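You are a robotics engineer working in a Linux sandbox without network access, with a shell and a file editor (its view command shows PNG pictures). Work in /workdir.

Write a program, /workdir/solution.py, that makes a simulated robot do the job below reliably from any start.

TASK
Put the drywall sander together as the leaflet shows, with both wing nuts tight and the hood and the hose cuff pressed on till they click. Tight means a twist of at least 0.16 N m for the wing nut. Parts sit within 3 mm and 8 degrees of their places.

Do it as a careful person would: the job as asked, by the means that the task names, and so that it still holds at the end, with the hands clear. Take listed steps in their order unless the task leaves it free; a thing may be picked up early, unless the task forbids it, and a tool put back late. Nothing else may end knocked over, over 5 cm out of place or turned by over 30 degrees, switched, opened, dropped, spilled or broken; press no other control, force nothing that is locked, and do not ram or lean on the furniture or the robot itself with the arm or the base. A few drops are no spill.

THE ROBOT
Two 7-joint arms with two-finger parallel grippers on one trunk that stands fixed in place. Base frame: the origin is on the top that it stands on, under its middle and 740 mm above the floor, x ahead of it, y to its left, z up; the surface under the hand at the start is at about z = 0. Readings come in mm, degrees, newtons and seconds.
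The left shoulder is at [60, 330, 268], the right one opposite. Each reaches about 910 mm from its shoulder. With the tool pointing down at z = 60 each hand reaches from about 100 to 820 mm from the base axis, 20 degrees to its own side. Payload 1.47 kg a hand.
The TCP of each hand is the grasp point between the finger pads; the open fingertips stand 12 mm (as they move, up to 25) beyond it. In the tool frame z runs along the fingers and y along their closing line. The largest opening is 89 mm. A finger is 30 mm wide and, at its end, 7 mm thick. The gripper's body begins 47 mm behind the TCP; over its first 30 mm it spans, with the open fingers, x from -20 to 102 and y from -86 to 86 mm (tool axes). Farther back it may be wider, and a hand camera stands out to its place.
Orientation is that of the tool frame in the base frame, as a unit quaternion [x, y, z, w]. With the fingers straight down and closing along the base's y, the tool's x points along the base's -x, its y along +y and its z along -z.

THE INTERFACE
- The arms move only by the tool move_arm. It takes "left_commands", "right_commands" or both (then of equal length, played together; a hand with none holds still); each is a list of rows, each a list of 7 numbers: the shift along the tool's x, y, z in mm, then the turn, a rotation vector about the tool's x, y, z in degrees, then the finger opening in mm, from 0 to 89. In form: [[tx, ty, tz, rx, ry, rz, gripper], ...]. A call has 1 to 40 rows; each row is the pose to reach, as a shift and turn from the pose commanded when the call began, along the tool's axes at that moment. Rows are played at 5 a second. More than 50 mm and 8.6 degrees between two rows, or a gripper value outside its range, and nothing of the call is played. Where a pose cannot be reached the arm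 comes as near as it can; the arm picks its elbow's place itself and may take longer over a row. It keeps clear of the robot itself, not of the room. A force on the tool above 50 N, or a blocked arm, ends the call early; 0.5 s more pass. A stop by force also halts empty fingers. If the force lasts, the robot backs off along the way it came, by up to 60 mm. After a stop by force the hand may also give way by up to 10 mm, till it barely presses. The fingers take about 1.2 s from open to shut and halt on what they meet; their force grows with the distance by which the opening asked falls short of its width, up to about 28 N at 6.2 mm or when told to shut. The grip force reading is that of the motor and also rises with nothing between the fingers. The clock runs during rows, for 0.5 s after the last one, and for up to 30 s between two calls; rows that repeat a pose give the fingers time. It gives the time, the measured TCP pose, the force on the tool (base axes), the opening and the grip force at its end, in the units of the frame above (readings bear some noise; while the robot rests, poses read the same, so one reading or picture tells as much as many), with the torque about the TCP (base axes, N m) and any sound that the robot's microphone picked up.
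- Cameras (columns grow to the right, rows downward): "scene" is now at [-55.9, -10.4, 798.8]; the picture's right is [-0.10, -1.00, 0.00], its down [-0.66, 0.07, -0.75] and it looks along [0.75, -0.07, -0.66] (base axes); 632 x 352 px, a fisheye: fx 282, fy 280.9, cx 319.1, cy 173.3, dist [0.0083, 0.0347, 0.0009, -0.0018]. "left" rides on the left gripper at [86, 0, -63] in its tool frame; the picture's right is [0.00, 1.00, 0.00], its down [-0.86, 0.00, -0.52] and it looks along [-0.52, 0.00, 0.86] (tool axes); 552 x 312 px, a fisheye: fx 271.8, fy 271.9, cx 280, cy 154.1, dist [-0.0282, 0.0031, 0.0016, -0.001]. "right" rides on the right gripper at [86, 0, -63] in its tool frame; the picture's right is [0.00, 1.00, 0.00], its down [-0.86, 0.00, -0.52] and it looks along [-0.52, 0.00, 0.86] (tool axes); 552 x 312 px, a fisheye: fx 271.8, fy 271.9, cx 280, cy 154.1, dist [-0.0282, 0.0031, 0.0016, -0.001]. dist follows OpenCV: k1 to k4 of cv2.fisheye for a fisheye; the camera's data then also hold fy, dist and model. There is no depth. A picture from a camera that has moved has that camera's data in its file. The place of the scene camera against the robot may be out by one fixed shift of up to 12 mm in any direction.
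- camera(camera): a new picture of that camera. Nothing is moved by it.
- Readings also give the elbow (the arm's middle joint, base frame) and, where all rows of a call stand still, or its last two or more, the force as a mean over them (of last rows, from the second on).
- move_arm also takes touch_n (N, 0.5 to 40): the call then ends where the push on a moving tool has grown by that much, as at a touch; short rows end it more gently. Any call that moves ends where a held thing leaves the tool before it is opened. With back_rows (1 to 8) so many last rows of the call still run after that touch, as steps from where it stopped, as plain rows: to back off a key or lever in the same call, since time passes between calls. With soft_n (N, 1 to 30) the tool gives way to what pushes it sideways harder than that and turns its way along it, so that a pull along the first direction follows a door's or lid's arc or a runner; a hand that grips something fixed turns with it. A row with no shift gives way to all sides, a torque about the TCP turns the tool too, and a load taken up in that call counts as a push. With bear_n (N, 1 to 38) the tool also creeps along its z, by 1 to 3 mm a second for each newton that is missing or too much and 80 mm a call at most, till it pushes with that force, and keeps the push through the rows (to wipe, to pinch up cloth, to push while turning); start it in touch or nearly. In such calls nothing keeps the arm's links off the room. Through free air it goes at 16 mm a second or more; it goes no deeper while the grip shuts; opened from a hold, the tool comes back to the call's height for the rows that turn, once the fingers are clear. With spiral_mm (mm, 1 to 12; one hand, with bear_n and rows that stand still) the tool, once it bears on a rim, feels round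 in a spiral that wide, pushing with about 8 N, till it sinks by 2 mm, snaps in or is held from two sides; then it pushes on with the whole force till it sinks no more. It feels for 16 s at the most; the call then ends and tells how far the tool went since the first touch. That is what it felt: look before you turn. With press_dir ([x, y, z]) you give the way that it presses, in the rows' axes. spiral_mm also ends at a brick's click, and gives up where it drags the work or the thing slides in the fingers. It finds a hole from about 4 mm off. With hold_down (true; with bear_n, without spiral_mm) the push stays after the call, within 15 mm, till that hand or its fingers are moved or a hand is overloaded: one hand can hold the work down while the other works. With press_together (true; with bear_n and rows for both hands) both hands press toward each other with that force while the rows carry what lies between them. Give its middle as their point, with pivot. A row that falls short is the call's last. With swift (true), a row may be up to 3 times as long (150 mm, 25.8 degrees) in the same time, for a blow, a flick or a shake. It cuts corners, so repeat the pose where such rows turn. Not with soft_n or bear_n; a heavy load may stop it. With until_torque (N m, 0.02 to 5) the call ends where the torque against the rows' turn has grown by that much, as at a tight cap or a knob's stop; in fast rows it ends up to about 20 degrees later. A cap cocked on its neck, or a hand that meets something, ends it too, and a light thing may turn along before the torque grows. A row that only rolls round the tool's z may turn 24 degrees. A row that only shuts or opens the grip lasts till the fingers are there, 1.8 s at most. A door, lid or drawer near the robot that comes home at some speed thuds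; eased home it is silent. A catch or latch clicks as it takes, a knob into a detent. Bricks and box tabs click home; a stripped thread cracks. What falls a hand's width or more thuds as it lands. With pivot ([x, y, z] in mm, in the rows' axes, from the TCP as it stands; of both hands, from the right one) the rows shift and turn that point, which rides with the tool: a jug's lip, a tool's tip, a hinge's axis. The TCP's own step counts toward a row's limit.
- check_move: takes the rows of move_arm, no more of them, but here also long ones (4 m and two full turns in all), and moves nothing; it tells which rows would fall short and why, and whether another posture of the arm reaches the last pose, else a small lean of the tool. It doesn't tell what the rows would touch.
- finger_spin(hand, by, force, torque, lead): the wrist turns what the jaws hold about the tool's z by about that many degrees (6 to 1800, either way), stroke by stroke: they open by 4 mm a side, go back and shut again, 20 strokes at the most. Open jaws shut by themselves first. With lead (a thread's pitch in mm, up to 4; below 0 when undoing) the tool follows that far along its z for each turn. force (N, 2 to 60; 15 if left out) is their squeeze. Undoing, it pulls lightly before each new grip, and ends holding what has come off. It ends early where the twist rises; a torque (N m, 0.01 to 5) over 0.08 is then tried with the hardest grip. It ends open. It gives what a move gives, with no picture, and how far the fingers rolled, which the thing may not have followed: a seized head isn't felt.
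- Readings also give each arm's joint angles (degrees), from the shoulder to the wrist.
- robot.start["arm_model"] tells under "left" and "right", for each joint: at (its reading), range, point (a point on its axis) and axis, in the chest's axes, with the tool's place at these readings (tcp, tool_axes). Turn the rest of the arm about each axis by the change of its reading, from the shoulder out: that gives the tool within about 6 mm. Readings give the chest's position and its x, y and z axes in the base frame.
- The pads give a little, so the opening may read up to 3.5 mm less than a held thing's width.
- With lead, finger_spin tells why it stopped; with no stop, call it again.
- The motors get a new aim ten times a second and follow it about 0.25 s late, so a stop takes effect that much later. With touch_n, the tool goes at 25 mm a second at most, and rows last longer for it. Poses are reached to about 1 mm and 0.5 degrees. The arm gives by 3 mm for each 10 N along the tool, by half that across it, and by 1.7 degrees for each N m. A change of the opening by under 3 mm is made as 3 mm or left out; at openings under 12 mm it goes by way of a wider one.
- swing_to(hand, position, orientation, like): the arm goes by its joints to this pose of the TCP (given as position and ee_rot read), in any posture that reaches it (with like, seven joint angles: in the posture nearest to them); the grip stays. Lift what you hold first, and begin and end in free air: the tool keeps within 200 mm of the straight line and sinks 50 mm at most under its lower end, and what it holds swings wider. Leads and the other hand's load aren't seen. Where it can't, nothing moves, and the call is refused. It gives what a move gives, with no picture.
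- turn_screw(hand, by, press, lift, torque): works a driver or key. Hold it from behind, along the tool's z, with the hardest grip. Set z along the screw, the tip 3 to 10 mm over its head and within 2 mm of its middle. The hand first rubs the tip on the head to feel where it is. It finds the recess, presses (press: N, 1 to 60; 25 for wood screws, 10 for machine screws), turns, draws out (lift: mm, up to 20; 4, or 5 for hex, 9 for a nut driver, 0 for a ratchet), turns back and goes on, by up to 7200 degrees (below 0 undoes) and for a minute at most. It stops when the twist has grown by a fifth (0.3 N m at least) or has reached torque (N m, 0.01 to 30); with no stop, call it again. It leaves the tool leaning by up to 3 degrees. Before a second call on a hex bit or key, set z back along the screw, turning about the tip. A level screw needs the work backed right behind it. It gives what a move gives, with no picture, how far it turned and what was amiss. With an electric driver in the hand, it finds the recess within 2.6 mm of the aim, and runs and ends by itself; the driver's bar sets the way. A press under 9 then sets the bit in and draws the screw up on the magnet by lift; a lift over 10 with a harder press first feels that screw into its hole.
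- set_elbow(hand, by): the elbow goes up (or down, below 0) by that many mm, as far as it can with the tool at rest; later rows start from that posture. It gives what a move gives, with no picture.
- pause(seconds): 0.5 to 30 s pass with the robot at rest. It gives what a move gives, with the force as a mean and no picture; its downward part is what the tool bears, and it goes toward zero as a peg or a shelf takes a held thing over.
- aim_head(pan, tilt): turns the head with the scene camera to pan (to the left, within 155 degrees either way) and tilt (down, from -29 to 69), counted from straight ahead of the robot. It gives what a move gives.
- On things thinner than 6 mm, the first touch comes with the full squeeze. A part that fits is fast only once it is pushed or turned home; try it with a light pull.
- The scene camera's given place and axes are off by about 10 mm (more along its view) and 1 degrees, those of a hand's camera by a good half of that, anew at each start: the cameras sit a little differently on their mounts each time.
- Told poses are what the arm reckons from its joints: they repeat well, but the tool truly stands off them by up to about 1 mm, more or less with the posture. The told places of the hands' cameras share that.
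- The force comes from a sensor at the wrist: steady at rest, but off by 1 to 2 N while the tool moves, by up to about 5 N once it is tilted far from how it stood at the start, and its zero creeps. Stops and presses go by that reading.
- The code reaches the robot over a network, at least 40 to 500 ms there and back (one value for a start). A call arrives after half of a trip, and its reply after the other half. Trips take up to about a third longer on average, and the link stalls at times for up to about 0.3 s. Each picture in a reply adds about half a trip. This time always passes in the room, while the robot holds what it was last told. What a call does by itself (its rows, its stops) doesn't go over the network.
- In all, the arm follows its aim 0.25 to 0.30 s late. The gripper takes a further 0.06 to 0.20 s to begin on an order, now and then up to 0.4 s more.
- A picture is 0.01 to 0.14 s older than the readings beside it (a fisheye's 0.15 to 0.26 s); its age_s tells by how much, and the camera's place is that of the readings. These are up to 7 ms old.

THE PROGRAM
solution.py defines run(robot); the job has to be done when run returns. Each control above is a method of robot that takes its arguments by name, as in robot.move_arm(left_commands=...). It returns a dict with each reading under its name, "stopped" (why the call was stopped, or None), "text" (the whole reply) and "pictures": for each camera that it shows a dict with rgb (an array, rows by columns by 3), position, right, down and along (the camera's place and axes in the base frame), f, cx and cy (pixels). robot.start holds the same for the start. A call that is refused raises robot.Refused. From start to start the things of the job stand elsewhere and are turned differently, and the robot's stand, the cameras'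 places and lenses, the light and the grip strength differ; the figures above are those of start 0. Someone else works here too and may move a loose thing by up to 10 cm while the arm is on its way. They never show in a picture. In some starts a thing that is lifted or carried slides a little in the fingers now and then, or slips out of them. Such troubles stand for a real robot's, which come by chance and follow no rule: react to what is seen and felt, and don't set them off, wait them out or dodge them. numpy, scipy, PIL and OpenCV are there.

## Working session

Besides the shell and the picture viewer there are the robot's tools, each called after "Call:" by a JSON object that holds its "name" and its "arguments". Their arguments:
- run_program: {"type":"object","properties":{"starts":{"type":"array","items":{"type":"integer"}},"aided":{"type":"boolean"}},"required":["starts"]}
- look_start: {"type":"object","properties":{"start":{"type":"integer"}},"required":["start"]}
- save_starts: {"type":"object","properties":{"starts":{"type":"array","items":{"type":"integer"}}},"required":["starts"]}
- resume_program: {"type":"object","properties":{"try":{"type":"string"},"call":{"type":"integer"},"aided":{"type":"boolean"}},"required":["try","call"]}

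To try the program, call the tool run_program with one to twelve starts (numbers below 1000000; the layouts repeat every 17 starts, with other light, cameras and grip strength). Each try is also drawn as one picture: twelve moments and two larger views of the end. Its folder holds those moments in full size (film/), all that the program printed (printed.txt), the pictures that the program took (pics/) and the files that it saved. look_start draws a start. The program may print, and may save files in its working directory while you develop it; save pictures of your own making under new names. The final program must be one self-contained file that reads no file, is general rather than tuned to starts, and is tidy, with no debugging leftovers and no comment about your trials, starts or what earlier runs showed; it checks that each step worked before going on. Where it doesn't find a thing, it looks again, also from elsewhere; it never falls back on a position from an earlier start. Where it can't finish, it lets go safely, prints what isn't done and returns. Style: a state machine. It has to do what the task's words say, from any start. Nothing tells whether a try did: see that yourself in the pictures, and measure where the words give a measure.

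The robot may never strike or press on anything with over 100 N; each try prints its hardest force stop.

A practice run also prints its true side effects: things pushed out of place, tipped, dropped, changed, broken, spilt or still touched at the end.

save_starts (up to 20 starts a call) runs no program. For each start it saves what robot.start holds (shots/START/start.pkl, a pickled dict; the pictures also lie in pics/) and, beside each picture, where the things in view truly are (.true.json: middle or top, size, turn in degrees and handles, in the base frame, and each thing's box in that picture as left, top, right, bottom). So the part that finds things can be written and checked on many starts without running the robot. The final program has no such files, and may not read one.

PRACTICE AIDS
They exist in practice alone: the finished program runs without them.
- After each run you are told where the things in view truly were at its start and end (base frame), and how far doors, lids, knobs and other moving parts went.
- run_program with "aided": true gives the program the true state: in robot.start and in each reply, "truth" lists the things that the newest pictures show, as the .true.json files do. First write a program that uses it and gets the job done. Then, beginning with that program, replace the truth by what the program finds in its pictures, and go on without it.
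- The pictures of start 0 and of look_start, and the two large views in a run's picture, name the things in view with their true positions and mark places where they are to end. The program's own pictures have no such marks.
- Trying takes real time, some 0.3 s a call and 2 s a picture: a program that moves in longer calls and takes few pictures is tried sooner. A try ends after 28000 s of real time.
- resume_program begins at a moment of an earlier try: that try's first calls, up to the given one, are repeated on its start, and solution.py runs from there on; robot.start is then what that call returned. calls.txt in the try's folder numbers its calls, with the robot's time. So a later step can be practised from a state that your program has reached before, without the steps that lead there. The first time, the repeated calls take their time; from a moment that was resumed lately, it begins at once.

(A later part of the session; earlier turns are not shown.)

```bash
cd /workdir && cat src/70_job.py src/60_hands.py
```

```text
# ---------------------------------------------------------------- the job

STEPS = (BAR, BAR, NUT, NUT, GRID, HOOD, RING, CUFF)
MOST_SETBACKS, MOST_RESTAGINGS = 9, 8


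class State(enum.Enum):
    SURVEY = enum.auto()
    PLACE_PLATE = enum.auto()
    CHOOSE = enum.auto()
    MEASURE = enum.auto()
    PLAN = enum.auto()
    PICK = enum.auto()
    RESTAGE = enum.auto()
    MAKE_ROOM = enum.auto()
    FIT = enum.auto()
    SCREW = enum.auto()
    PRESS = enum.auto()
    ADVANCE = enum.auto()
    RECOVER = enum.auto()
    FINISH = enum.auto()


class Job:
    """The state machine: each state is a method that does its work and names the next state."""

    def __init__(self, robot):
        self.cell = Cell(robot)
        self.room = self.cell.room
        self.eyes, self.planner = Eyes(self.cell), Planner(self.cell)
        self.hands = {arm: Hand(arm) for arm in self.cell.arms}
        self.step = self.setbacks = self.restagings = self.clicks = 0
        self.part = self.arm = self.move = self.blocked = self.plate_home = None
        self.surveyed = self.board_drawn = False
        self.measured_by = {}
        self.troubles = collections.Counter()

    @property
    def hand(self):
        return self.hands[self.arm]

    def run(self):
        state = State.SURVEY
        while state is not None:
            try:
                state = getattr(self, state.name.lower())()
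            except Exception as trouble:
                state = self.after_setback(state, trouble)

    def after_setback(self, state, trouble):
        print(f"{state.name.lower()}: {trouble}")
        self.setbacks += 1
        self.troubles[self.part] += 1
        if state is State.FINISH:
            return None
        return State.RECOVER if self.setbacks <= MOST_SETBACKS else State.FINISH

    def survey(self):
        for arm in self.cell.arms:
            arm.draw_back()
        self.surveyed = False
        self.eyes.survey(scatter=40 if self.setbacks else 0)
        self.surveyed = True
        return State.PLACE_PLATE

    def place_plate(self):
        """Slides the plate a little if a stud stands where no arm can work on it."""
        if self.plate_home is None:
            self.plate_home = self.room.plate.place
        move = self.planner.placing_plate(self.plate_home) if STEPS[self.step] in (BAR, NUT) else None
        if move:
            self.eyes.measure_plate(move.grasp.arm)
            self.hands[move.grasp.arm].slide_plate(move)
            self.eyes.measure_plate(move.grasp.arm)
            if gap(self.room.plate.place, move.places[0])[0] > 10:
                raise Setback("the plate did not slide to its place")
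        return State.CHOOSE

    def choose(self):
        """Picks the part for the step: of two alike, the one that gave less trouble and lies more freely."""
        shape = STEPS[self.step]
        parts = [part for part in self.room.loose() if part.shape is shape and part.place is not None]
        if not parts:
            self.surveyed = False
            raise Setback(f"no {shape.name} was found")
        return self.turn_to(min(parts, key=lambda part: (self.troubles[part], -self.room.space_round(part))))

    def turn_to(self, part, blocked=None):
        self.part, self.blocked, self.measured_by = part, blocked, {}
        self.arm = min(self.cell.arms, key=lambda arm: np.linalg.norm(arm.chain.shoulder - part.middle))
        return State.PLAN

    def measure(self):
        """Measures the part with the chosen arm's camera; where that gets no view, the other arm's will do."""
        self.measured_by[self.arm] = False
        with contextlib.suppress(Blocked):
            self.eyes.measure(self.arm, self.part)
            self.measured_by[self.arm] = True
        if any(self.measured_by.values()):
            return State.PLAN
        if self.arm.other in self.measured_by:
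            raise Setback(f"no arm gets a view of the {self.part.shape.name}")
        self.arm = self.arm.other
        return State.MEASURE

    def plan(self):
        self.move = self.planner.plan(self.part, self.arm, self.blocked)
        if self.move:
            self.arm = self.move.grasp.arm
        elif self.measured_by:
            return State.MAKE_ROOM
        return State.PICK if self.arm in self.measured_by else State.MEASURE

    def make_room(self):
        """Frees a part that cannot be taken: draws the board aside a little, nudges the part, or moves a neighbour."""
        part, planner = self.part, self.planner
        rim = None if self.board_drawn else planner.rim_beside(part)
        move = rim and planner.sliding(rim, part)
        if move:
            self.hands[move.grasp.arm].slide(rim, move)
            self.board_drawn = True
            return State.SURVEY
        move = planner.nudging(part)
        if move:
            self.hands[move.grasp.arm].slide(part, move)
            return self.after_restaging()
        obstacle = None if self.blocked else planner.obstacle(part, self.arm)
        if obstacle is None:
            planner.spurned.clear()
            raise Setback(f"no way to take the {part.shape.name}")
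        return self.turn_to(obstacle, blocked=part)

    def pick(self):
        grasp, part = self.move.grasp, self.part
        if self.move.seats:
            self.eyes.measure_plate(self.arm)
        tool = part.place @ grasp.tool
        self.planner.spurned.append((self.arm, tool))
        self.hand.approach(tool, grasp.opening)
        self.eyes.confirm(self.arm, part)
        self.hand.take(part, grasp)
        self.planner.spurned.pop()
        return State.FIT if self.move.seats else State.RESTAGE

    def restage(self):
        """Puts the part down so that it can be taken for fitting."""
        self.hand.put_down(self.move.places)
        return self.after_restaging()

    def after_restaging(self):
        self.restagings += 1
        if self.restagings > MOST_RESTAGINGS:
            raise Setback(f"the {self.part.shape.name} does not come to stand as it should")
        self.measured_by = {}
        return State.CHOOSE if self.blocked else State.MEASURE

    def fit(self):
        self.clicks = self.cell.clicks
        self.part.seat = self.hand.insert(self.move.seats)
        self.room.move_plate(self.room.plate.place)
        if self.part.shape is NUT:
            return State.SCREW
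        if FITS[self.part.shape].pusher is not None:
            return State.PRESS
        self.hand.let_go(4)
        return State.ADVANCE

    def screw(self):
        """A nut counts as fitted only once it is down and tight."""
        seat, self.part.seat, self.arm.load = self.part.seat, None, None
        if self.hand.screw_down() < NUT_TRAVEL - 2.5:
            raise Setback("the wing nut got tight before it was down")
        self.part.seat = seat
        return State.ADVANCE

    def press(self):
        place = self.hand.let_go(4)
        if self.cell.clicks == self.clicks and not self.hand.press_on(self.part, place):
            self.part.seat = None
            raise Setback(f"the {self.part.shape.name} did not click")
        return State.ADVANCE

    def advance(self):
        self.hand.withdraw()
        self.step += 1
        self.setbacks = self.restagings = 0
        return State.CHOOSE if self.step < len(STEPS) else State.FINISH

    def set_down_load(self, hand):
        """Puts a part that is still held on a free spot; looks for one that has slipped out."""
        arm, load = hand.arm, hand.arm.load
        if hand.holds():
            hand.put_down(self.planner.places_for(arm))
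        else:
            arm.load = None
            self.eyes.seek(arm, arm.tool[:3, 3])
            self.surveyed &= load.part.place is not None

    def recover(self):
        for hand in self.hands.values():
            hand.withdraw()
            if hand.arm.load:
                self.set_down_load(hand)
        return State.PLACE_PLATE if self.surveyed and self.setbacks % 3 else State.SURVEY

    def finish(self):
        """Leaves the hands empty and clear, and tells what is not done."""
        if self.step < len(STEPS):
            print("not done:", ", ".join(shape.name for shape in STEPS[self.step:]))
        else:
            print("the sander is assembled")
        for hand in self.hands.values():
            hand.withdraw()
            if hand.holds():
                self.set_down_load(hand)
            with contextlib.suppress(Setback):
                hand.arm.park()


def run(robot):
    Job(robot).run()
# ---------------------------------------------------------------- handling

THREAD_PITCH, NUT_TRAVEL = 1.0, 6.0
SNUG_TORQUE, TIGHT_TORQUE, LEAST_TORQUE = 0.1, 0.3, 0.22


def pecks(shape):
    """The shifts, and for a long part the turns too, with which a way in is felt for; the least first."""
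    yaws = (0, 0.9, -0.9) if shape in (GRID, HOOD) else (0,)
    tries = [(1.4 * (i + j / 2), 1.4 * j * np.sqrt(0.75), yaw) for i in range(-4, 5) for j in range(-4, 5) for yaw in yaws]
    tries.sort(key=lambda peck: (round(np.hypot(*peck[:2]) + 2 * abs(peck[2]), 1), heading(peck)))
    return tries[:37 + 7 * (len(yaws) - 1)]


class Fit:
    """How a part goes in.

    ledge: how high over its seat it stands when it misses; aside: how far off it surely misses;
    force: the push to feel with; depth: how far it sinks by that push at least;
    pusher: the opening of the fingertips that press it on till it clicks, if it has to click.
    """

    def __init__(self, ledge, aside, force, depth, pusher=None):
        self.ledge, self.aside, self.force, self.depth, self.pusher = ledge, aside, force, depth, pusher


FITS = {
    BAR: Fit(20, 7, 7, 14),
    NUT: Fit(10, 6, 14, 2.5),
    GRID: Fit(8, 4.5, 4, 5.5),
    HOOD: Fit(8, 3.5, 4, 4.5, pusher=0),
    RING: Fit(47, 5, 6, 40),
    CUFF: Fit(27, 5, 8, 6, pusher=18),
}


class Load:
    """A part in the fingers: its pose in the tool frame, and the width at which it is held."""

    def __init__(self, part, in_hand, width):
        self.part, self.in_hand, self.width = part, in_hand, width


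def height(T):
    return T[2, 3]


class Hand:
    """What one arm does with parts."""

    def __init__(self, arm):
        self.arm, self.cell, self.room = arm, arm.cell, arm.cell.room

    def holds(self):
        load = self.arm.load
        return load is not None and self.arm.width > max(load.width - 6, 0.4 * load.width)

    def check_hold(self):
        if not self.holds():
            raise Setback(f"the {self.arm.load.part.shape.name} slipped out of the fingers")

    def rise(self, by):
        self.arm.move(shift(z=by) @ self.arm.commanded, step=15)

    def lower(self, expected, force, doubt=3.0):
        """Lowers the load till it touches, as is expected at a pose; tells whether it did."""
        beyond = doubt + 0.4 * force
        touched = self.arm.feel(shift(z=-beyond) @ expected, force, slow=beyond + 8)
        self.check_hold()
        return touched

    def approach(self, tool, opening, then=()):
        self.arm.other.park()
        self.arm.grip(opening)
        self.arm.travel(shift(z=HOVER) @ tool, then=[tool, *then], rest=1)

    def close_on(self, part, grasp):
        """From above it, closes on a part; for a low pinch the fingers feel for the ground first."""
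        arm, tool = self.arm, part.place @ grasp.tool
        growth = (tip_length(grasp.width) - tip_length(grasp.opening)) * -tool[2, 2]
        low = self.room.headroom(placed_balls(tool, finger_ends(grasp.width))) < 0.5
        if arm.feel(shift(z=-growth - 6) @ tool if low else tool, 5, slow=16 if low else 8):
            if height(arm.tool) + growth > height(tool) + 2.5:
                raise Setback(f"the fingers met something on their way to the {part.shape.name}")
            self.rise(growth + 0.2)
        return arm.grip(grasp.width - 10)

    def take(self, part, grasp):
        """Closes on a part and lifts it."""
        arm, tool = self.arm, part.place @ grasp.tool
        width = self.close_on(part, grasp)
        as_meant = max(grasp.width - 4, 1.2) < width < grasp.width + 3
        if not as_meant and part.shape is NUT:
            width = arm.grip(0)
        if not as_meant and (part.shape is not NUT or width < 10):
            arm.grip(grasp.opening)
            raise Setback(f"the fingers did not close rightly on the {part.shape.name}")
        missed = (inverse(arm.tool) @ tool)[:3, 3] * (1, 0, 1)
        arm.load = Load(part, shift(*missed) @ inverse(grasp.tool), width)
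        part.place = None
        self.rise(HOVER)
        self.check_hold()
        if not as_meant:
            raise Setback(f"the {part.shape.name} lies askew in the fingers")

    def slide(self, thing, plan):
        """Sets the shut fingertips down beside a part or inside a board's rim, and slides it along with them."""
        arm, tool, way = self.arm, thing.place @ plan.grasp.tool, plan.slide
        arm.other.park()
        arm.grip(0)
        arm.travel(shift(z=HOVER) @ tool, then=[tool, shift(*way) @ tool], rest=1)
        arm.feel(shift(z=-4) @ tool, 4, slow=12)
        if height(arm.tool) > height(tool) + 1.5:
            raise Setback(f"the fingertips met something on their way down to the {thing.shape.name}")
        self.rise(1.5)
        arm.move(shift(*way) @ arm.commanded, step=3, pressing=True, touch_n=20)
        arm.move(shift(*-0.08 * way) @ arm.commanded)
        self.rise(HOVER)
        thing.place = shift(*0.9 * way) @ thing.place

    def slide_plate(self, plan):
        """Takes the plate by its frame and slides it over the table."""
        arm, plate, grasp = self.arm, self.room.plate, plan.grasp
        start, goal = plate.place @ grasp.tool, plan.places[0] @ grasp.tool
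        self.approach(start, grasp.opening, then=[goal])
        if abs(self.close_on(plate, grasp) - grasp.width) > 4:
            raise Setback("the fingers did not close rightly on the plate")
        held = inverse(arm.tool) @ plate.place
        arm.play(tool_line(arm.commanded, goal @ inverse(start) @ arm.commanded, step=3, turn=1.5), touch_n=15)
        place = arm.tool @ held
        self.room.move_plate(shift(*place[:2, 3]) @ spin(z=heading(place[:3, 0])))
        arm.grip(grasp.opening)
        self.rise(HOVER)

    def let_go(self, gap_each_side):
        """Opens the fingers; returns where the load was."""
        arm = self.arm
        place = arm.tool @ arm.load.in_hand
        arm.load = None
        arm.grip(arm.width + 2 * gap_each_side)
        return place

    def withdraw(self):
        """Lifts the hand into free air, opening it first if it grips something that is to stay."""
        arm = self.arm
        if arm.load is None and arm.opening < arm.width - 1:
            arm.grip(arm.width + 8)
        if height(arm.commanded) < TRAVEL_HEIGHT - 5:
            arm.move(raised(arm.commanded, min(height(arm.commanded) + 90, TRAVEL_HEIGHT)), step=15)

    def carry_to_any(self, plans):
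        """Carries the load to the first pose that can be reached; each plan is that pose and those to follow."""
        self.arm.other.park()
        for index, (goal, *then) in enumerate(plans):
            with contextlib.suppress(Blocked):
                self.arm.travel(goal, then, rest=1)
                self.check_hold()
                return index
        raise Blocked(f"no clear way for the {self.arm.load.part.shape.name}")

    def put_down(self, places):
        part = self.arm.load.part
        tools = [place @ inverse(self.arm.load.in_hand) for place in places]
        tool = tools[self.carry_to_any([(shift(z=HOVER) @ tool, tool) for tool in tools])]
        self.lower(tool, 4, doubt=14)
        place = self.let_go(2)
        self.arm.grip(self.arm.width + 12)
        self.rise(HOVER)
        middle = apply(place, part.shape.middle)
        part.place = settled(part.shape, part.shape.resting(pose(place[:3, :3]), middle, self.room.ground(middle)))

    def insert(self, seats):
        """Brings the load onto the first of these seats within reach, by feel; returns that seat."""
        arm, shape = self.arm, self.arm.load.part.shape
        fit = FITS[shape]
        homes = [self.room.plate.place @ seat @ inverse(arm.load.in_hand) for seat in seats]
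        index = self.carry_to_any([[shift(z=fit.ledge + HOVER) @ home] + [home @ turn for turn in turns_at_seat(shape)]
                                   for home in homes])
        ledge = self.find_ledge(shift(z=fit.ledge) @ homes[index], fit)
        if not any(self.peck(shift(x, y) @ ledge @ spin(z=yaw), fit) for x, y, yaw in pecks(shape)):
            raise Setback(f"the {shape.name} found no way in")
        return seats[index]

    def find_ledge(self, expected, fit):
        """Sets the load down beside its way in, to feel how high it stands when it misses."""
        arm, above = self.arm, self.arm.commanded
        for side in both(fit.aside):
            arm.move(above @ shift(y=side), rest=1)
            touched = self.lower(expected @ shift(y=side), fit.force)
            excess = height(arm.tool) - height(expected)
            if touched and -min(fit.depth, 4) < excess < 14:
                slid = shift(z=excess) @ expected
                arm.load.in_hand = inverse(slid) @ expected @ arm.load.in_hand
                arm.play([raised(arm.commanded, height(slid) + 2.5)])
                return slid
            arm.move(above @ shift(y=side))
        raise Setback(f"the seat for the {arm.load.part.shape.name} is not where it was seen")

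    def peck(self, spot, fit):
        """Sets the load down at a spot on its ledge; tells whether it went in, and lifts it again if not."""
        arm, shape = self.arm, self.arm.load.part.shape
        weight = self.weigh(shift(z=2.5) @ spot)
        self.lower(spot, fit.force)
        sunk = height(spot) - height(arm.tool)
        if sunk > 2.5:
            for force in (fit.force, 16):
                self.lower(shift(z=-fit.ledge) @ spot, force)
                if height(spot) - height(arm.tool) > fit.depth:
                    return True
            raise Setback(f"the {shape.name} sticks on its way in")
        pull = self.weigh(raised(arm.commanded, height(spot) + 2.5)) - weight
        return shape is NUT and sunk > 0.9 and pull > 0.7 and self.lower(spot, fit.force)

    def weigh(self, tool):
        """Rests at a pose near by; returns the downward force on the hand there."""
        self.arm.play([tool] * 3)
        return -self.arm.read("contact_force")[2]

    def press_on(self, part, place):
        """Presses a part that sits loosely at a place down with the fingertips; tells whether it clicked."""
        arm, opening, clicks = self.arm, FITS[part.shape].pusher, self.cell.clicks
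        top = part.shape.corners[:, 2].max() + tip_length(opening)
        above = raised(arm.commanded, height(place) + top + 8)
        arm.move(above)
        arm.grip(opening)
        for force in (36, 39):
            arm.feel(shift(z=height(part.place) + top - 17 - height(above)) @ above, force, slow=60)
            arm.move(above, rest=1)
            if self.cell.clicks > clicks:
                return True
        return False

    def twist(self):
        """The torque against the hand's roll."""
        return -self.arm.read("ft_torque") @ self.arm.tool[:3, 2]

    def roll_from(self, start):
        return (heading(start[:3, 0]) - heading(self.arm.commanded[:3, 0]) + 45) % 360 - 45

    def catch_wings(self):
        """Closes on a nut's wings, clear of its hub; returns how far the hand had to rise for it."""
        risen = 0
        for _ in range(4):
            width = self.arm.grip(0)
            if 1.2 < width < 8:
                return risen
            step = 2 if width >= 8 else -2
            self.arm.grip(24)
            self.rise(step)
            risen += step
        raise Setback("the wing nut's wings were not caught")

    def screw_down(self):
        """Turns the nut in the fingers down its thread, half a turn at a time, and twists it tight."""
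        arm, turned = self.arm, 0.0
        start, slack = arm.commanded, self.twist()
        for _ in range(2 * int(NUT_TRAVEL / THREAD_PITCH) + 10):
            roll = self.roll_from(start)
            if roll > 172:
                arm.play([start @ spin(z=roll)])
                arm.grip(48)
                arm.play([arm.commanded @ spin(z=-angle) for angle in [*range(20, 181, 20), 180]])
                slack, roll = self.twist(), roll - 180
                start = shift(z=self.catch_wings()) @ start
            angles = np.linspace(roll, 180, int((180 - roll) / 7.5) + 2)
            stroke = [start @ shift(z=3.5 + THREAD_PITCH * (angle - roll) / 360) @ spin(z=angle) for angle in angles]
            arm.play(stroke[:1] * 2, pressing=True)
            snug = arm.play(stroke[1:], pressing=True, until_torque=SNUG_TORQUE)
            turn = self.roll_from(start) - roll
            start, turned = start @ shift(z=THREAD_PITCH * turn / 360), turned + turn
            if snug and self.tighten(start, slack):
                return turned * THREAD_PITCH / 360
        raise Setback("the wing nut does not get tight")

    def tighten(self, start, slack):
        """Twists a snug nut on, bearing down on it so that the plate stays put; tells whether it got tight."""
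        arm, roll, torque = self.arm, self.roll_from(start), 0.0
        pressed = start @ shift(z=6.5)
        for angle in roll + np.arange(0, 45, 4):
            arm.play([pressed @ spin(z=angle)] * 3, pressing=True)
            torque = self.twist() - slack
            if torque > TIGHT_TORQUE:
                break
        arm.play([pressed @ spin(z=angle - 2), start @ spin(z=angle - 2)])
        return torque > LEAST_TORQUE
```

Call:
{"name": "run_program", "arguments": {"starts": [16,33,50,8,42,49,47,41,17,26,29,31], "aided": true}}

```text
start 16: the program ran to its end; ended at 1770 s after 1004 calls; force stops 0; side effects: none; picture: runs/048_start16/film.png
truly, at the start (base frame, mm): sander plate middle [221.0, 121.0, 17.0], turned 68.0 degrees; clamp bar middle [300.0, -120.0, 11.0], turned -88.0 degrees; dust grid middle [208.0, 438.0, 17.0], turned -85.0 degrees; clamp bar middle [302.0, -190.0, 11.0], turned -88.0 degrees; suction ring middle [335.0, -261.0, 15.0], turned 129.0 degrees; wing nut middle [132.0, -266.0, 9.0], turned 131.0 degrees; sander hood middle [312.0, 447.0, 46.0], turned -85.0 degrees; wing nut middle [158.0, -143.0, 13.0], turned 6.0 degrees; hose cuff middle [210.0, -268.0, 36.0], turned -88.0 degrees; sander leaflet middle [505.0, 78.0, 133.0], turned -87.0 degrees; sander hood board middle [267.0, 443.0, 6.0], turned -85.0 degrees; sander parts board middle [257.0, -191.0, 6.0], turned -88.0 degrees; finishing trowel middle [770.0, -250.0, 174.0], turned -90.0 degrees
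truly, at the end (base frame, mm): sander plate middle [221.0, 120.0, 17.0], turned 70.0 degrees; clamp bar middle [180.0, 7.0, 19.0], turned 69.0 degrees; clamp bar middle [264.0, 232.0, 19.0], turned -110.0 degrees; suction ring middle [201.0, 64.0, 51.0], turned -94.0 degrees; wing nut middle [264.0, 233.0, 34.0], turned 99.0 degrees; sander hood middle [221.0, 120.0, 54.0], turned -110.0 degrees; wing nut middle [179.0, 7.0, 34.0], turned 156.0 degrees; hose cuff middle [201.0, 63.0, 92.0], turned 103.0 degrees; orange crew t-shirt middle [92.0, 843.0, 44.0], its own corners (two of the hem, then the upper outer ends) [[-2.0, 835.0, 3.0], [103.0, 862.0, 2.0], [12.0, 714.0, 12.0], [23.0, 902.0, 1.0]], the middle of its top edge [202.0, 811.0, 4.0], 12% lying open
[771s #449] pick: no clear way for the left arm
[901s #510] pick: no clear way for the left arm
[984s #556] pick: no clear way for the right arm
[1108s #635] pick: the wing nut lies askew in the fingers
[1760s #995] the sander is assembled
[1770s #999] cpu 204 swings 110 bar:1 bar:1 nut:1 T0.37/6.0 slid-rim nut:1 T0.35/6.0 grid:1 hood:1 snap ring:2 cuff:1 snap

start 33: the program ran to its end; ended at 1519 s after 987 calls; force stops 0; side effects: none; picture: runs/048_start33/film.png
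truly, at the start (base frame, mm): sander plate middle [221.0, 121.0, 17.0], turned 68.0 degrees; clamp bar middle [300.0, -120.0, 11.0], turned -88.0 degrees; dust grid middle [208.0, 438.0, 17.0], turned -85.0 degrees; clamp bar middle [302.0, -190.0, 11.0], turned -88.0 degrees; suction ring middle [335.0, -261.0, 15.0], turned 129.0 degrees; wing nut middle [132.0, -266.0, 9.0], turned 131.0 degrees; sander hood middle [312.0, 447.0, 46.0], turned -85.0 degrees; wing nut middle [158.0, -143.0, 13.0], turned 6.0 degrees; hose cuff middle [210.0, -268.0, 36.0], turned -88.0 degrees; sander leaflet middle [505.0, 78.0, 133.0], turned -87.0 degrees; sander hood board middle [267.0, 443.0, 6.0], turned -85.0 degrees; sander parts board middle [257.0, -191.0, 6.0], turned -88.0 degrees; finishing trowel middle [770.0, -250.0, 174.0], turned -90.0 degrees
truly, at the end (base frame, mm): sander plate middle [220.0, 121.0, 17.0], turned 69.0 degrees; clamp bar middle [177.0, 9.0, 19.0], turned 68.0 degrees; dust grid middle [208.0, 438.0, 17.0], turned -85.0 degrees; clamp bar middle [264.0, 233.0, 19.0], turned -111.0 degrees; suction ring middle [372.0, -259.0, 15.0], turned 128.0 degrees; wing nut middle [133.0, -267.0, 7.0], turned 107.0 degrees; sander hood middle [312.0, 447.0, 46.0], turned -85.0 degrees; wing nut middle [177.0, 9.0, 34.0], turned 159.0 degrees; hose cuff middle [274.0, -175.0, 36.0], turned -125.0 degrees; orange crew t-shirt middle [92.0, 843.0, 44.0], its own corners (two of the hem, then the upper outer ends) [[-2.0, 835.0, 3.0], [103.0, 862.0, 2.0], [12.0, 714.0, 12.0], [23.0, 902.0, 1.0]], the middle of its top edge [202.0, 811.0, 4.0], 12% lying open; sander hood board middle [267.0, 443.0, 6.0], turned -85.0 degrees
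[206s #145] pick: the clamp bar has been moved
[935s #576] pick: no clear way for the left arm
[985s #618] pick: no clear way for the right arm
[1049s #663] pick: no clear way for the left arm
[1152s #734] pick: no clear way for the left arm
[1318s #825] make_room: no clear way for the left arm
[1377s #865] make_room: no clear way for the left arm
[1502s #976] make_room: no clear way for the left arm
[1502s #976] not done: wing nut, dust grid, hood, suction ring, hose cuff
[1519s #984] cpu 218 swings 139 bar:1 bar:19 nut:6 T0.38/6.0 slid-rim

start 50: the program ran to its end; ended at 1623 s after 923 calls; force stops 0; side effects: none; picture: runs/048_start50/film.png
truly, at the start (base frame, mm): sander plate middle [221.0, 121.0, 17.0], turned 68.0 degrees; clamp bar middle [300.0, -120.0, 11.0], turned -88.0 degrees; dust grid middle [208.0, 438.0, 17.0], turned -85.0 degrees; clamp bar middle [302.0, -190.0, 11.0], turned -88.0 degrees; suction ring middle [335.0, -261.0, 15.0], turned 129.0 degrees; wing nut middle [132.0, -266.0, 9.0], turned 131.0 degrees; sander hood middle [312.0, 447.0, 46.0], turned -85.0 degrees; wing nut middle [158.0, -143.0, 13.0], turned 6.0 degrees; hose cuff middle [210.0, -268.0, 36.0], turned -88.0 degrees; sander leaflet middle [505.0, 78.0, 133.0], turned -87.0 degrees; sander hood board middle [267.0, 443.0, 6.0], turned -85.0 degrees; sander parts board middle [257.0, -191.0, 6.0], turned -88.0 degrees
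truly, at the end (base frame, mm): sander plate middle [220.0, 122.0, 17.0], turned 68.0 degrees; clamp bar middle [175.0, 10.0, 19.0], turned -112.0 degrees; dust grid middle [208.0, 438.0, 17.0], turned -85.0 degrees; clamp bar middle [264.0, 234.0, 19.0], turned -112.0 degrees; suction ring middle [372.0, -259.0, 15.0], turned 129.0 degrees; wing nut middle [133.0, -267.0, 7.0], turned 107.0 degrees; sander hood middle [312.0, 447.0, 46.0], turned -85.0 degrees; wing nut middle [175.0, 10.0, 34.0], turned 156.0 degrees; hose cuff middle [324.0, -151.0, 36.0], turned -133.0 degrees; orange crew t-shirt middle [92.0, 843.0, 44.0], its own corners (two of the hem, then the upper outer ends) [[-2.0, 835.0, 3.0], [103.0, 862.0, 2.0], [12.0, 714.0, 12.0], [23.0, 902.0, 1.0]], the middle of its top edge [202.0, 811.0, 4.0], 12% lying open
[819s #456] pick: no clear way for the left arm
[894s #489] pick: no clear way for the right arm
[970s #527] pick: no clear way for the left arm
[1105s #624] pick: no clear way for the left arm
[1283s #718] make_room: no clear way for the left arm
[1346s #754] make_room: no clear way for the left arm
[1474s #844] make_room: no clear way for the left arm
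[1614s #918] make_room: no clear way for the left arm
[1614s #918] not done: wing nut, dust grid, hood, suction ring, hose cuff
[1623s #922] cpu 299 swings 138 bar:1 bar:2 nut:2 T0.42/6.0 slid-rim

start 8: the program ran to its end; ended at 1777 s after 948 calls; force stops 0; side effects: none; picture: runs/048_start8/film.png
truly, at the start (base frame, mm): sander plate middle [233.0, 83.0, 17.0], turned -166.0 degrees; clamp bar middle [298.0, -176.0, 11.0], turned -84.0 degrees; dust grid middle [206.0, 340.0, 17.0], turned -88.0 degrees; clamp bar middle [306.0, -245.0, 11.0], turned -84.0 degrees; suction ring middle [358.0, -296.0, 15.0], turned -163.0 degrees; wing nut middle [203.0, -213.0, 14.0], turned -67.0 degrees; sander hood middle [322.0, 373.0, 32.0], turned 85.0 degrees; wing nut middle [187.0, -282.0, 14.0], turned -72.0 degrees; hose cuff middle [266.0, -314.0, 26.0], turned 101.0 degrees; sander leaflet middle [515.0, 48.0, 133.0], turned -91.0 degrees; sander parts board middle [261.0, -250.0, 6.0], turned -84.0 degrees; sander hood board middle [266.0, 342.0, 6.0], turned -88.0 degrees; finishing trowel middle [770.0, -300.0, 174.0], turned -90.0 degrees
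truly, at the end (base frame, mm): sander plate middle [229.0, 123.0, 17.0], turned 172.0 degrees; clamp bar middle [347.0, 106.0, 19.0], turned -8.0 degrees; dust grid middle [228.0, 122.0, 25.0], turned 172.0 degrees; clamp bar middle [110.0, 139.0, 19.0], turned -8.0 degrees; suction ring middle [287.0, 115.0, 51.0], turned -31.0 degrees; wing nut middle [348.0, 107.0, 34.0], turned 140.0 degrees; sander hood middle [229.0, 123.0, 54.0], turned -8.0 degrees; wing nut middle [109.0, 139.0, 34.0], turned 106.0 degrees; hose cuff middle [288.0, 115.0, 92.0], turned 16.0 degrees; orange crew t-shirt middle [92.0, 793.0, 44.0], its own corners (two of the hem, then the upper outer ends) [[-2.0, 785.0, 3.0], [103.0, 812.0, 2.0], [12.0, 664.0, 12.0], [23.0, 852.0, 1.0]], the middle of its top edge [202.0, 761.0, 4.0], 12% lying open
[688s #365] restage: the wing nut slipped out of the fingers
[775s #427] pick: the wing nut has been moved
[1340s #708] pick: the hood has been moved
[1767s #943] the sander is assembled
[1777s #948] cpu 176 swings 67 slid-plate bar:2 bar:1 nut:1 T0.37/6.0 nut:8 T0.35/6.0 grid:2 hood:2 snap ring:21 cuff:9 snap

start 42: the program ran to its end; ended at 1453 s after 797 calls; force stops 0; side effects: none; picture: runs/048_start42/film.png
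truly, at the start (base frame, mm): sander plate middle [233.0, 83.0, 17.0], turned -166.0 degrees; clamp bar middle [298.0, -176.0, 11.0], turned -84.0 degrees; dust grid middle [206.0, 340.0, 17.0], turned -88.0 degrees; clamp bar middle [306.0, -245.0, 11.0], turned -84.0 degrees; suction ring middle [358.0, -296.0, 15.0], turned -163.0 degrees; wing nut middle [203.0, -213.0, 14.0], turned -67.0 degrees; sander hood middle [322.0, 373.0, 32.0], turned 85.0 degrees; wing nut middle [187.0, -282.0, 14.0], turned -72.0 degrees; hose cuff middle [266.0, -314.0, 26.0], turned 101.0 degrees; sander leaflet middle [515.0, 48.0, 133.0], turned -91.0 degrees; sander hood board middle [266.0, 342.0, 6.0], turned -88.0 degrees; sander parts board middle [261.0, -250.0, 6.0], turned -84.0 degrees
truly, at the end (base frame, mm): sander plate middle [231.0, 119.0, 17.0], turned 175.0 degrees; clamp bar middle [350.0, 109.0, 19.0], turned -5.0 degrees; dust grid middle [206.0, 340.0, 17.0], turned -88.0 degrees; clamp bar middle [110.0, 130.0, 19.0], turned -5.0 degrees; suction ring middle [358.0, -296.0, 15.0], turned -163.0 degrees; wing nut middle [111.0, 130.0, 34.0], turned -79.0 degrees; sander hood middle [322.0, 373.0, 32.0], turned 85.0 degrees; wing nut middle [351.0, 109.0, 34.0], turned 68.0 degrees; hose cuff middle [308.0, -302.0, 26.0], turned 18.0 degrees; orange crew t-shirt middle [92.0, 793.0, 44.0], its own corners (two of the hem, then the upper outer ends) [[-2.0, 785.0, 3.0], [103.0, 812.0, 2.0], [12.0, 664.0, 12.0], [23.0, 852.0, 1.0]], the middle of its top edge [202.0, 761.0, 4.0], 12% lying open
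[263s #169]    STOP stopped in row 7 (right hand): the held thing left the tool; the commanded pose is now the measured one
[263s #169] restage: the right arm did not arrive: stopped in row 7 (right hand): the held thing left the tool; the commanded pose is now the measured one
[468s #289] pick: no clear way for the left arm
[533s #312] pick: the wing nut lies askew in the fingers
[898s #493]    STOP stopped in row 3 (right hand): the held thing left the tool; the commanded pose is now the measured one
[898s #493] pick: the wing nut slipped out of the fingers
[937s #523] restage: no clear way for the wing nut
[948s #526]    STOP stopped in row 24 (right hand): the held thing left the tool; the commanded pose is now the measured one
[948s #526] recover: the right arm did not arrive: stopped in row 24 (right hand): the held thing left the tool; the commanded pose is now the measured one
[1084s #617]    STOP stopped in row 3 (right hand): the held thing left the tool; the commanded pose is now the measured one
[1084s #617] pick: the wing nut slipped out of the fingers
[1437s #790] pick: the dust grid has been moved
[1437s #790] not done: dust grid, hood, suction ring, hose cuff
[1453s #797] cpu 173 swings 69 slid-plate bar:1 bar:3 nut:4 T0.31/6.0 nut:1 T0.39/6.0

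start 49: the program ran to its end; ended at 1310 s after 772 calls; force stops 0; side effects: none; picture: runs/048_start49/film.png
truly, at the start (base frame, mm): sander plate middle [245.0, 149.0, 17.0], turned -30.0 degrees; clamp bar middle [371.0, -117.0, 11.0], turned -104.0 degrees; dust grid middle [260.0, 477.0, 17.0], turned -94.0 degrees; clamp bar middle [341.0, -181.0, 11.0], turned -99.0 degrees; suction ring middle [339.0, -257.0, 15.0], turned -99.0 degrees; wing nut middle [234.0, -129.0, 14.0], turned -165.0 degrees; sander hood middle [394.0, 452.0, 32.0], turned 84.0 degrees; wing nut middle [154.0, -200.0, 8.0], turned 107.0 degrees; hose cuff middle [235.0, -240.0, 36.0], turned -99.0 degrees; sander leaflet middle [571.0, 163.0, 133.0], turned -90.0 degrees; sander hood board middle [320.0, 473.0, 6.0], turned -94.0 degrees; sander parts board middle [296.0, -174.0, 6.0], turned -99.0 degrees; finishing trowel middle [820.0, -200.0, 174.0], turned -90.0 degrees
truly, at the end (base frame, mm): sander plate middle [259.0, 134.0, 17.0], turned -20.0 degrees; clamp bar middle [146.0, 176.0, 19.0], turned 160.0 degrees; clamp bar middle [372.0, 92.0, 19.0], turned -21.0 degrees; suction ring middle [315.0, 112.0, 51.0], turned -108.0 degrees; wing nut middle [372.0, 92.0, 34.0], turned 150.0 degrees; sander hood middle [259.0, 134.0, 54.0], turned -20.0 degrees; wing nut middle [146.0, 176.0, 34.0], turned 94.0 degrees; hose cuff middle [315.0, 113.0, 92.0], turned -174.0 degrees; orange crew t-shirt middle [142.0, 893.0, 44.0], its own corners (two of the hem, then the upper outer ends) [[48.0, 885.0, 3.0], [152.0, 912.0, 2.0], [61.0, 764.0, 12.0], [73.0, 952.0, 1.0]], the middle of its top edge [252.0, 861.0, 4.0], 12% lying open
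[572s #364] pick: no clear way for the left arm
[614s #381] pick: the wing nut lies askew in the fingers
[1303s #766] the sander is assembled
[1310s #770] cpu 117 swings 45 slid-plate bar:3 bar:1 nut:4 T0.36/6.0 nut:2 T0.33/6.0 grid:5 hood:4 snap ring:1 cuff:1 snap

start 47: the program ran to its end; ended at 803 s after 536 calls; force stops 0; side effects: none; picture: runs/048_start47/film.png
truly, at the start (base frame, mm): sander plate middle [278.0, 184.0, 17.0], turned 123.0 degrees; clamp bar middle [310.0, -60.0, 11.0], turned -87.0 degrees; dust grid middle [211.0, 478.0, 17.0], turned -87.0 degrees; clamp bar middle [314.0, -130.0, 11.0], turned -87.0 degrees; suction ring middle [292.0, -206.0, 15.0], turned -122.0 degrees; wing nut middle [108.0, -136.0, 8.0], turned 35.0 degrees; sander hood middle [316.0, 484.0, 46.0], turned -87.0 degrees; wing nut middle [171.0, -205.0, 13.0], turned 17.0 degrees; hose cuff middle [214.0, -216.0, 26.0], turned -164.0 degrees; sander leaflet middle [528.0, 140.0, 133.0], turned -91.0 degrees; sander hood board middle [271.0, 481.0, 6.0], turned -87.0 degrees; sander parts board middle [269.0, -133.0, 6.0], turned -87.0 degrees
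truly, at the end (base frame, mm): sander plate middle [306.0, 172.0, 17.0], turned 113.0 degrees; clamp bar middle [353.0, 61.0, 19.0], turned -67.0 degrees; dust grid middle [211.0, 478.0, 17.0], turned -87.0 degrees; clamp bar middle [259.0, 282.0, 19.0], turned -67.0 degrees; suction ring middle [292.0, -206.0, 15.0], turned -122.0 degrees; wing nut middle [57.0, -87.0, 7.0], turned -121.0 degrees; sander hood middle [316.0, 484.0, 46.0], turned -87.0 degrees; wing nut middle [151.0, 99.0, 11.0], turned -14.0 degrees; hose cuff middle [252.0, -99.0, 26.0], turned -54.0 degrees; orange crew t-shirt middle [92.0, 893.0, 44.0], its own corners (two of the hem, then the upper outer ends) [[-2.0, 885.0, 3.0], [103.0, 912.0, 2.0], [12.0, 764.0, 12.0], [24.0, 952.0, 1.0]], the middle of its top edge [202.0, 861.0, 4.0], 12% lying open; sander hood board middle [271.0, 481.0, 6.0], turned -87.0 degrees
truly, parts that move: lift cradle slides from 0 (shut) to 800 (open) mm: -0 at the start, -0 to -0 on the way, -0 at the end
[163s #115] pick: the clamp bar has been moved
[263s #184] measure: the right arm did not arrive: it fell short
[393s #255] pick: no clear way for the left arm
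[434s #281]    STOP stopped (left hand): the held thing left the tool; the commanded pose is now the measured one
[434s #281] restage: the left arm was stopped: stopped (left hand): the held thing left the tool; the commanded pose is now the measured one
[547s #382] measure: the wing nut is not where it was seen
[688s #455] pick: no clear way for the left arm
[713s #469] pick: no clear way for the left arm
[796s #530] measure: the wing nut is not where it was seen
[796s #530] not done: wing nut, wing nut, dust grid, hood, suction ring, hose cuff
[803s #533] cpu 174 swings 45 slid-plate bar:1 bar:1

start 41: the program ran to its end; ended at 1581 s after 966 calls; force stops 0; side effects: none; picture: runs/048_start41/film.png
truly, at the start (base frame, mm): sander plate middle [222.0, -103.0, 17.0], turned -89.0 degrees; clamp bar middle [226.0, -338.0, 11.0], turned -104.0 degrees; dust grid middle [200.0, 225.0, 17.0], turned -90.0 degrees; clamp bar middle [298.0, -399.0, 11.0], turned -83.0 degrees; suction ring middle [317.0, -473.0, 15.0], turned -83.0 degrees; wing nut middle [129.0, -469.0, 9.0], turned -174.0 degrees; sander hood middle [305.0, 225.0, 46.0], turned -90.0 degrees; wing nut middle [194.0, -422.0, 14.0], turned -140.0 degrees; hose cuff middle [212.0, -485.0, 36.0], turned -83.0 degrees; sander leaflet middle [515.0, -96.0, 133.0], turned -89.0 degrees; sander parts board middle [253.0, -404.0, 6.0], turned -83.0 degrees; sander hood board middle [260.0, 225.0, 6.0], turned -90.0 degrees; finishing trowel middle [770.0, -450.0, 174.0], turned -90.0 degrees
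truly, at the end (base frame, mm): sander plate middle [221.0, -104.0, 17.0], turned -89.0 degrees; clamp bar middle [218.0, 16.0, 19.0], turned -89.0 degrees; dust grid middle [221.0, -105.0, 25.0], turned -89.0 degrees; clamp bar middle [223.0, -225.0, 19.0], turned 91.0 degrees; suction ring middle [220.0, -44.0, 51.0], turned 22.0 degrees; wing nut middle [224.0, -225.0, 34.0], turned 81.0 degrees; sander hood middle [221.0, -104.0, 54.0], turned 91.0 degrees; hose cuff middle [220.0, -44.0, 92.0], turned -14.0 degrees; orange crew t-shirt middle [92.0, 643.0, 44.0], its own corners (two of the hem, then the upper outer ends) [[-2.0, 635.0, 3.0], [103.0, 662.0, 2.0], [11.0, 514.0, 12.0], [23.0, 702.0, 1.0]], the middle of its top edge [202.0, 611.0, 4.0], 12% lying open
[764s #471]    STOP stopped in row 4 (right hand): the held thing left the tool; the commanded pose is now the measured one
[764s #471] restage: the right arm did not arrive: stopped in row 4 (right hand): the held thing left the tool; the commanded pose is now the measured one
[916s #572] pick: the fingers did not close rightly on the wing nut
[1174s #712] pick: no clear way for the left arm
[1195s #720] pick: no clear way for the left arm
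[1571s #961] the sander is assembled
[1581s #966] cpu 164 swings 99 bar:1 bar:1 nut:4 T0.33/6.0 slid-rim nut:1 T0.29/6.0 grid:1 hood:1 snap ring:1 cuff:1 snap

start 17: the program ran to its end; ended at 1553 s after 985 calls; force stops 0; side effects: none; picture: runs/048_start17/film.png
truly, at the start (base frame, mm): sander plate middle [397.0, 150.0, 17.0], turned -70.0 degrees; clamp bar middle [405.0, -115.0, 11.0], turned -90.0 degrees; dust grid middle [301.0, 473.0, 17.0], turned -92.0 degrees; clamp bar middle [414.0, -167.0, 11.0], turned 71.0 degrees; suction ring middle [424.0, -230.0, 15.0], turned 178.0 degrees; wing nut middle [214.0, -248.0, 8.0], turned 53.0 degrees; sander hood middle [406.0, 470.0, 46.0], turned -92.0 degrees; wing nut middle [269.0, -168.0, 13.0], turned 95.0 degrees; hose cuff middle [281.0, -261.0, 26.0], turned 77.0 degrees; sander leaflet middle [609.0, 201.0, 133.0], turned -88.0 degrees; sander hood board middle [361.0, 472.0, 6.0], turned -92.0 degrees; sander parts board middle [360.0, -185.0, 6.0], turned -90.0 degrees
truly, at the end (base frame, mm): sander plate middle [401.0, 141.0, 17.0], turned -70.0 degrees; clamp bar middle [442.0, 27.0, 19.0], turned -70.0 degrees; clamp bar middle [361.0, 254.0, 19.0], turned 109.0 degrees; suction ring middle [422.0, 84.0, 51.0], turned -126.0 degrees; wing nut middle [442.0, 28.0, 34.0], turned -40.0 degrees; sander hood middle [401.0, 141.0, 54.0], turned -70.0 degrees; wing nut middle [360.0, 254.0, 34.0], turned -163.0 degrees; hose cuff middle [421.0, 85.0, 92.0], turned 104.0 degrees; orange crew t-shirt middle [192.0, 843.0, 44.0], its own corners (two of the hem, then the upper outer ends) [[98.0, 835.0, 3.0], [203.0, 862.0, 2.0], [112.0, 714.0, 12.0], [123.0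, 902.0, 1.0]], the middle of its top edge [302.0, 811.0, 4.0], 12% lying open
[933s #554]    STOP stopped in row 3 (left hand): the held thing left the tool; the commanded pose is now the measured one
[933s #554] pick: the hood slipped out of the fingers
[1171s #743] fit: the hood found no way in
[1343s #860] fit: the suction ring sticks on its way in
[1546s #981] the sander is assembled
[1553s #985] cpu 87 swings 41 bar:5 bar:1 nut:1 T0.32/6.0 nut:1 T0.36/6.0 grid:2 hood:7 snap ring:8 cuff:1 snap

start 26: the program ran to its end; ended at 1145 s after 659 calls; force stops 0; side effects: none; picture: runs/048_start26/film.png
truly, at the start (base frame, mm): sander plate middle [260.0, 82.0, 17.0], turned -110.0 degrees; clamp bar middle [416.0, -144.0, 11.0], turned -89.0 degrees; dust grid middle [311.0, 469.0, 17.0], turned -87.0 degrees; clamp bar middle [417.0, -214.0, 11.0], turned -89.0 degrees; suction ring middle [408.0, -294.0, 15.0], turned 116.0 degrees; wing nut middle [329.0, -166.0, 14.0], turned 180.0 degrees; sander hood middle [448.0, 487.0, 32.0], turned 91.0 degrees; wing nut middle [206.0, -144.0, 8.0], turned -82.0 degrees; hose cuff middle [324.0, -291.0, 36.0], turned -89.0 degrees; sander hood board middle [371.0, 472.0, 6.0], turned -87.0 degrees; sander leaflet middle [621.0, 91.0, 133.0], turned -89.0 degrees; sander parts board middle [372.0, -215.0, 6.0], turned -89.0 degrees
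truly, at the end (base frame, mm): sander plate middle [258.0, 87.0, 17.0], turned -111.0 degrees; clamp bar middle [215.0, -25.0, 19.0], turned 69.0 degrees; clamp bar middle [301.0, 199.0, 19.0], turned 69.0 degrees; suction ring middle [237.0, 32.0, 51.0], turned 63.0 degrees; wing nut middle [301.0, 200.0, 34.0], turned 59.0 degrees; sander hood middle [258.0, 87.0, 54.0], turned -111.0 degrees; wing nut middle [216.0, -26.0, 34.0], turned 141.0 degrees; hose cuff middle [237.0, 31.0, 92.0], turned -93.0 degrees; orange crew t-shirt middle [192.0, 843.0, 44.0], its own corners (two of the hem, then the upper outer ends) [[98.0, 835.0, 3.0], [202.0, 862.0, 2.0], [111.0, 714.0, 12.0], [123.0, 902.0, 1.0]], the middle of its top edge [302.0, 811.0, 4.0], 12% lying open
[914s #524] pick: no clear way for the left arm
[1136s #653] the sander is assembled
[1145s #657] cpu 95 swings 51 bar:2 bar:2 nut:1 T0.34/6.0 nut:1 T0.34/6.0 grid:1 hood:1 snap ring:1 cuff:1 snap

start 29: the program ran to its end; ended at 1563 s after 870 calls; force stops 0; side effects: none; picture: runs/048_start29/film.png
truly, at the start (base frame, mm): sander plate middle [295.0, 55.0, 17.0], turned -26.0 degrees; clamp bar middle [430.0, -395.0, 11.0], turned 167.0 degrees; dust grid middle [300.0, 351.0, 17.0], turned -87.0 degrees; clamp bar middle [393.0, -318.0, 11.0], turned -101.0 degrees; suction ring middle [368.0, -399.0, 15.0], turned 65.0 degrees; wing nut middle [311.0, -316.0, 13.0], turned -130.0 degrees; sander hood middle [369.0, 332.0, 32.0], turned -87.0 degrees; wing nut middle [282.0, -258.0, 13.0], turned -26.0 degrees; hose cuff middle [252.0, -372.0, 26.0], turned -137.0 degrees; sander leaflet middle [623.0, -36.0, 133.0], turned -90.0 degrees; sander hood board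 middle [366.0, 355.0, 6.0], turned -86.0 degrees; sander parts board middle [349.0, -309.0, 6.0], turned -101.0 degrees
truly, at the end (base frame, mm): sander plate middle [300.0, 54.0, 17.0], turned -25.0 degrees; clamp bar middle [192.0, 106.0, 19.0], turned -26.0 degrees; clamp bar middle [408.0, 2.0, 19.0], turned -26.0 degrees; suction ring middle [354.0, 28.0, 51.0], turned -32.0 degrees; wing nut middle [409.0, 2.0, 34.0], turned -120.0 degrees; sander hood middle [300.0, 54.0, 54.0], turned -26.0 degrees; hose cuff middle [354.0, 28.0, 92.0], turned 89.0 degrees; orange crew t-shirt middle [192.0, 743.0, 44.0], its own corners (two of the hem, then the upper outer ends) [[98.0, 735.0, 3.0], [203.0, 762.0, 2.0], [111.0, 614.0, 12.0], [123.0, 802.0, 1.0]], the middle of its top edge [302.0, 711.0, 4.0], 12% lying open
[260s #168]    STOP stopped in row 20 (right hand): the held thing left the tool; the commanded pose is now the measured one
[260s #168] fit: the right arm did not arrive: stopped in row 20 (right hand): the held thing left the tool; the commanded pose is now the measured one
[340s #215] fit: the clamp bar sticks on its way in
[830s #477]    STOP stopped in row 7 (left hand): the held thing left the tool; the commanded pose is now the measured one
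[830s #477] restage: the left arm did not arrive: stopped in row 7 (left hand): the held thing left the tool; the commanded pose is now the measured one
[1202s #670] pick: the left arm has no posture for that pose
[1554s #865] the sander is assembled
[1563s #870] cpu 142 swings 89 bar:1 bar:2 nut:2 T0.32/6.0 nut:1 T0.32/6.0 grid:1 hood:1 snap ring:1 cuff:1 snap

start 31: the program ran to its end; ended at 2048 s after 1075 calls; force stops 0; side effects: none; picture: runs/048_start31/film.png
truly, at the start (base frame, mm): sander plate middle [237.0, 104.0, 17.0], turned -100.0 degrees; clamp bar middle [306.0, -115.0, 11.0], turned -87.0 degrees; dust grid middle [208.0, 454.0, 17.0], turned -95.0 degrees; clamp bar middle [309.0, -185.0, 11.0], turned -87.0 degrees; suction ring middle [290.0, -240.0, 15.0], turned 94.0 degrees; wing nut middle [218.0, -147.0, 13.0], turned 67.0 degrees; sander hood middle [313.0, 445.0, 46.0], turned -95.0 degrees; wing nut middle [180.0, -209.0, 13.0], turned 35.0 degrees; hose cuff middle [193.0, -281.0, 26.0], turned 58.0 degrees; sander leaflet middle [505.0, 84.0, 133.0], turned -89.0 degrees; sander hood board middle [268.0, 449.0, 6.0], turned -95.0 degrees; sander parts board middle [264.0, -187.0, 6.0], turned -87.0 degrees; finishing trowel middle [770.0, -250.0, 174.0], turned -90.0 degrees
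truly, at the end (base frame, mm): sander plate middle [231.0, 103.0, 17.0], turned -99.0 degrees; clamp bar middle [248.0, 222.0, 19.0], turned -99.0 degrees; clamp bar middle [212.0, -16.0, 19.0], turned -99.0 degrees; suction ring middle [221.0, 45.0, 51.0], turned 178.0 degrees; wing nut middle [213.0, -16.0, 34.0], turned 132.0 degrees; sander hood middle [231.0, 103.0, 54.0], turned -99.0 degrees; wing nut middle [249.0, 223.0, 34.0], turned 88.0 degrees; hose cuff middle [221.0, 44.0, 92.0], turned -37.0 degrees; orange crew t-shirt middle [92.0, 843.0, 44.0], its own corners (two of the hem, then the upper outer ends) [[-2.0, 835.0, 3.0], [103.0, 862.0, 2.0], [12.0, 714.0, 12.0], [23.0, 902.0, 1.0]], the middle of its top edge [202.0, 811.0, 4.0], 12% lying open; sander hood board middle [267.0, 449.0, 6.0], turned -95.0 degrees
[701s #356]    STOP stopped in row 11 (left hand): the held thing left the tool; the commanded pose is now the measured one
[701s #356] restage: the left arm did not arrive: stopped in row 11 (left hand): the held thing left the tool; the commanded pose is now the measured one
[773s #396] pick: the fingers met something on their way to the wing nut
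[1356s #679]    STOP stopped in row 3 (left hand): the held thing left the tool; the commanded pose is now the measured one
[1356s #679] fit: the left arm did not arrive: stopped in row 3 (left hand): the held thing left the tool; the commanded pose is now the measured one
[1397s #707]    STOP stopped in row 5 (left hand): the held thing left the tool; the commanded pose is now the measured one
[1397s #707] fit: the left arm did not arrive: stopped in row 5 (left hand): the held thing left the tool; the commanded pose is now the measured one
[1451s #729]    STOP stopped in row 14 (left hand): the held thing left the tool; the commanded pose is now the measured one
[1451s #729] restage: the left arm did not arrive: stopped in row 14 (left hand): the held thing left the tool; the commanded pose is now the measured one
[1654s #846]    STOP stopped in row 7 (left hand): the held thing left the tool; the commanded pose is now the measured one
[1654s #846] fit: the left arm did not arrive: stopped in row 7 (left hand): the held thing left the tool; the commanded pose is now the measured one
[1701s #880] pick: the hood has been moved
[2035s #1066] the sander is assembled
[2048s #1072] cpu 157 swings 92 bar:2 bar:2 nut:1 T0.33/6.0 nut:2 T0.35/6.0 grid:5 thud hood:1 snap ring:1 cuff:5 snap
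```

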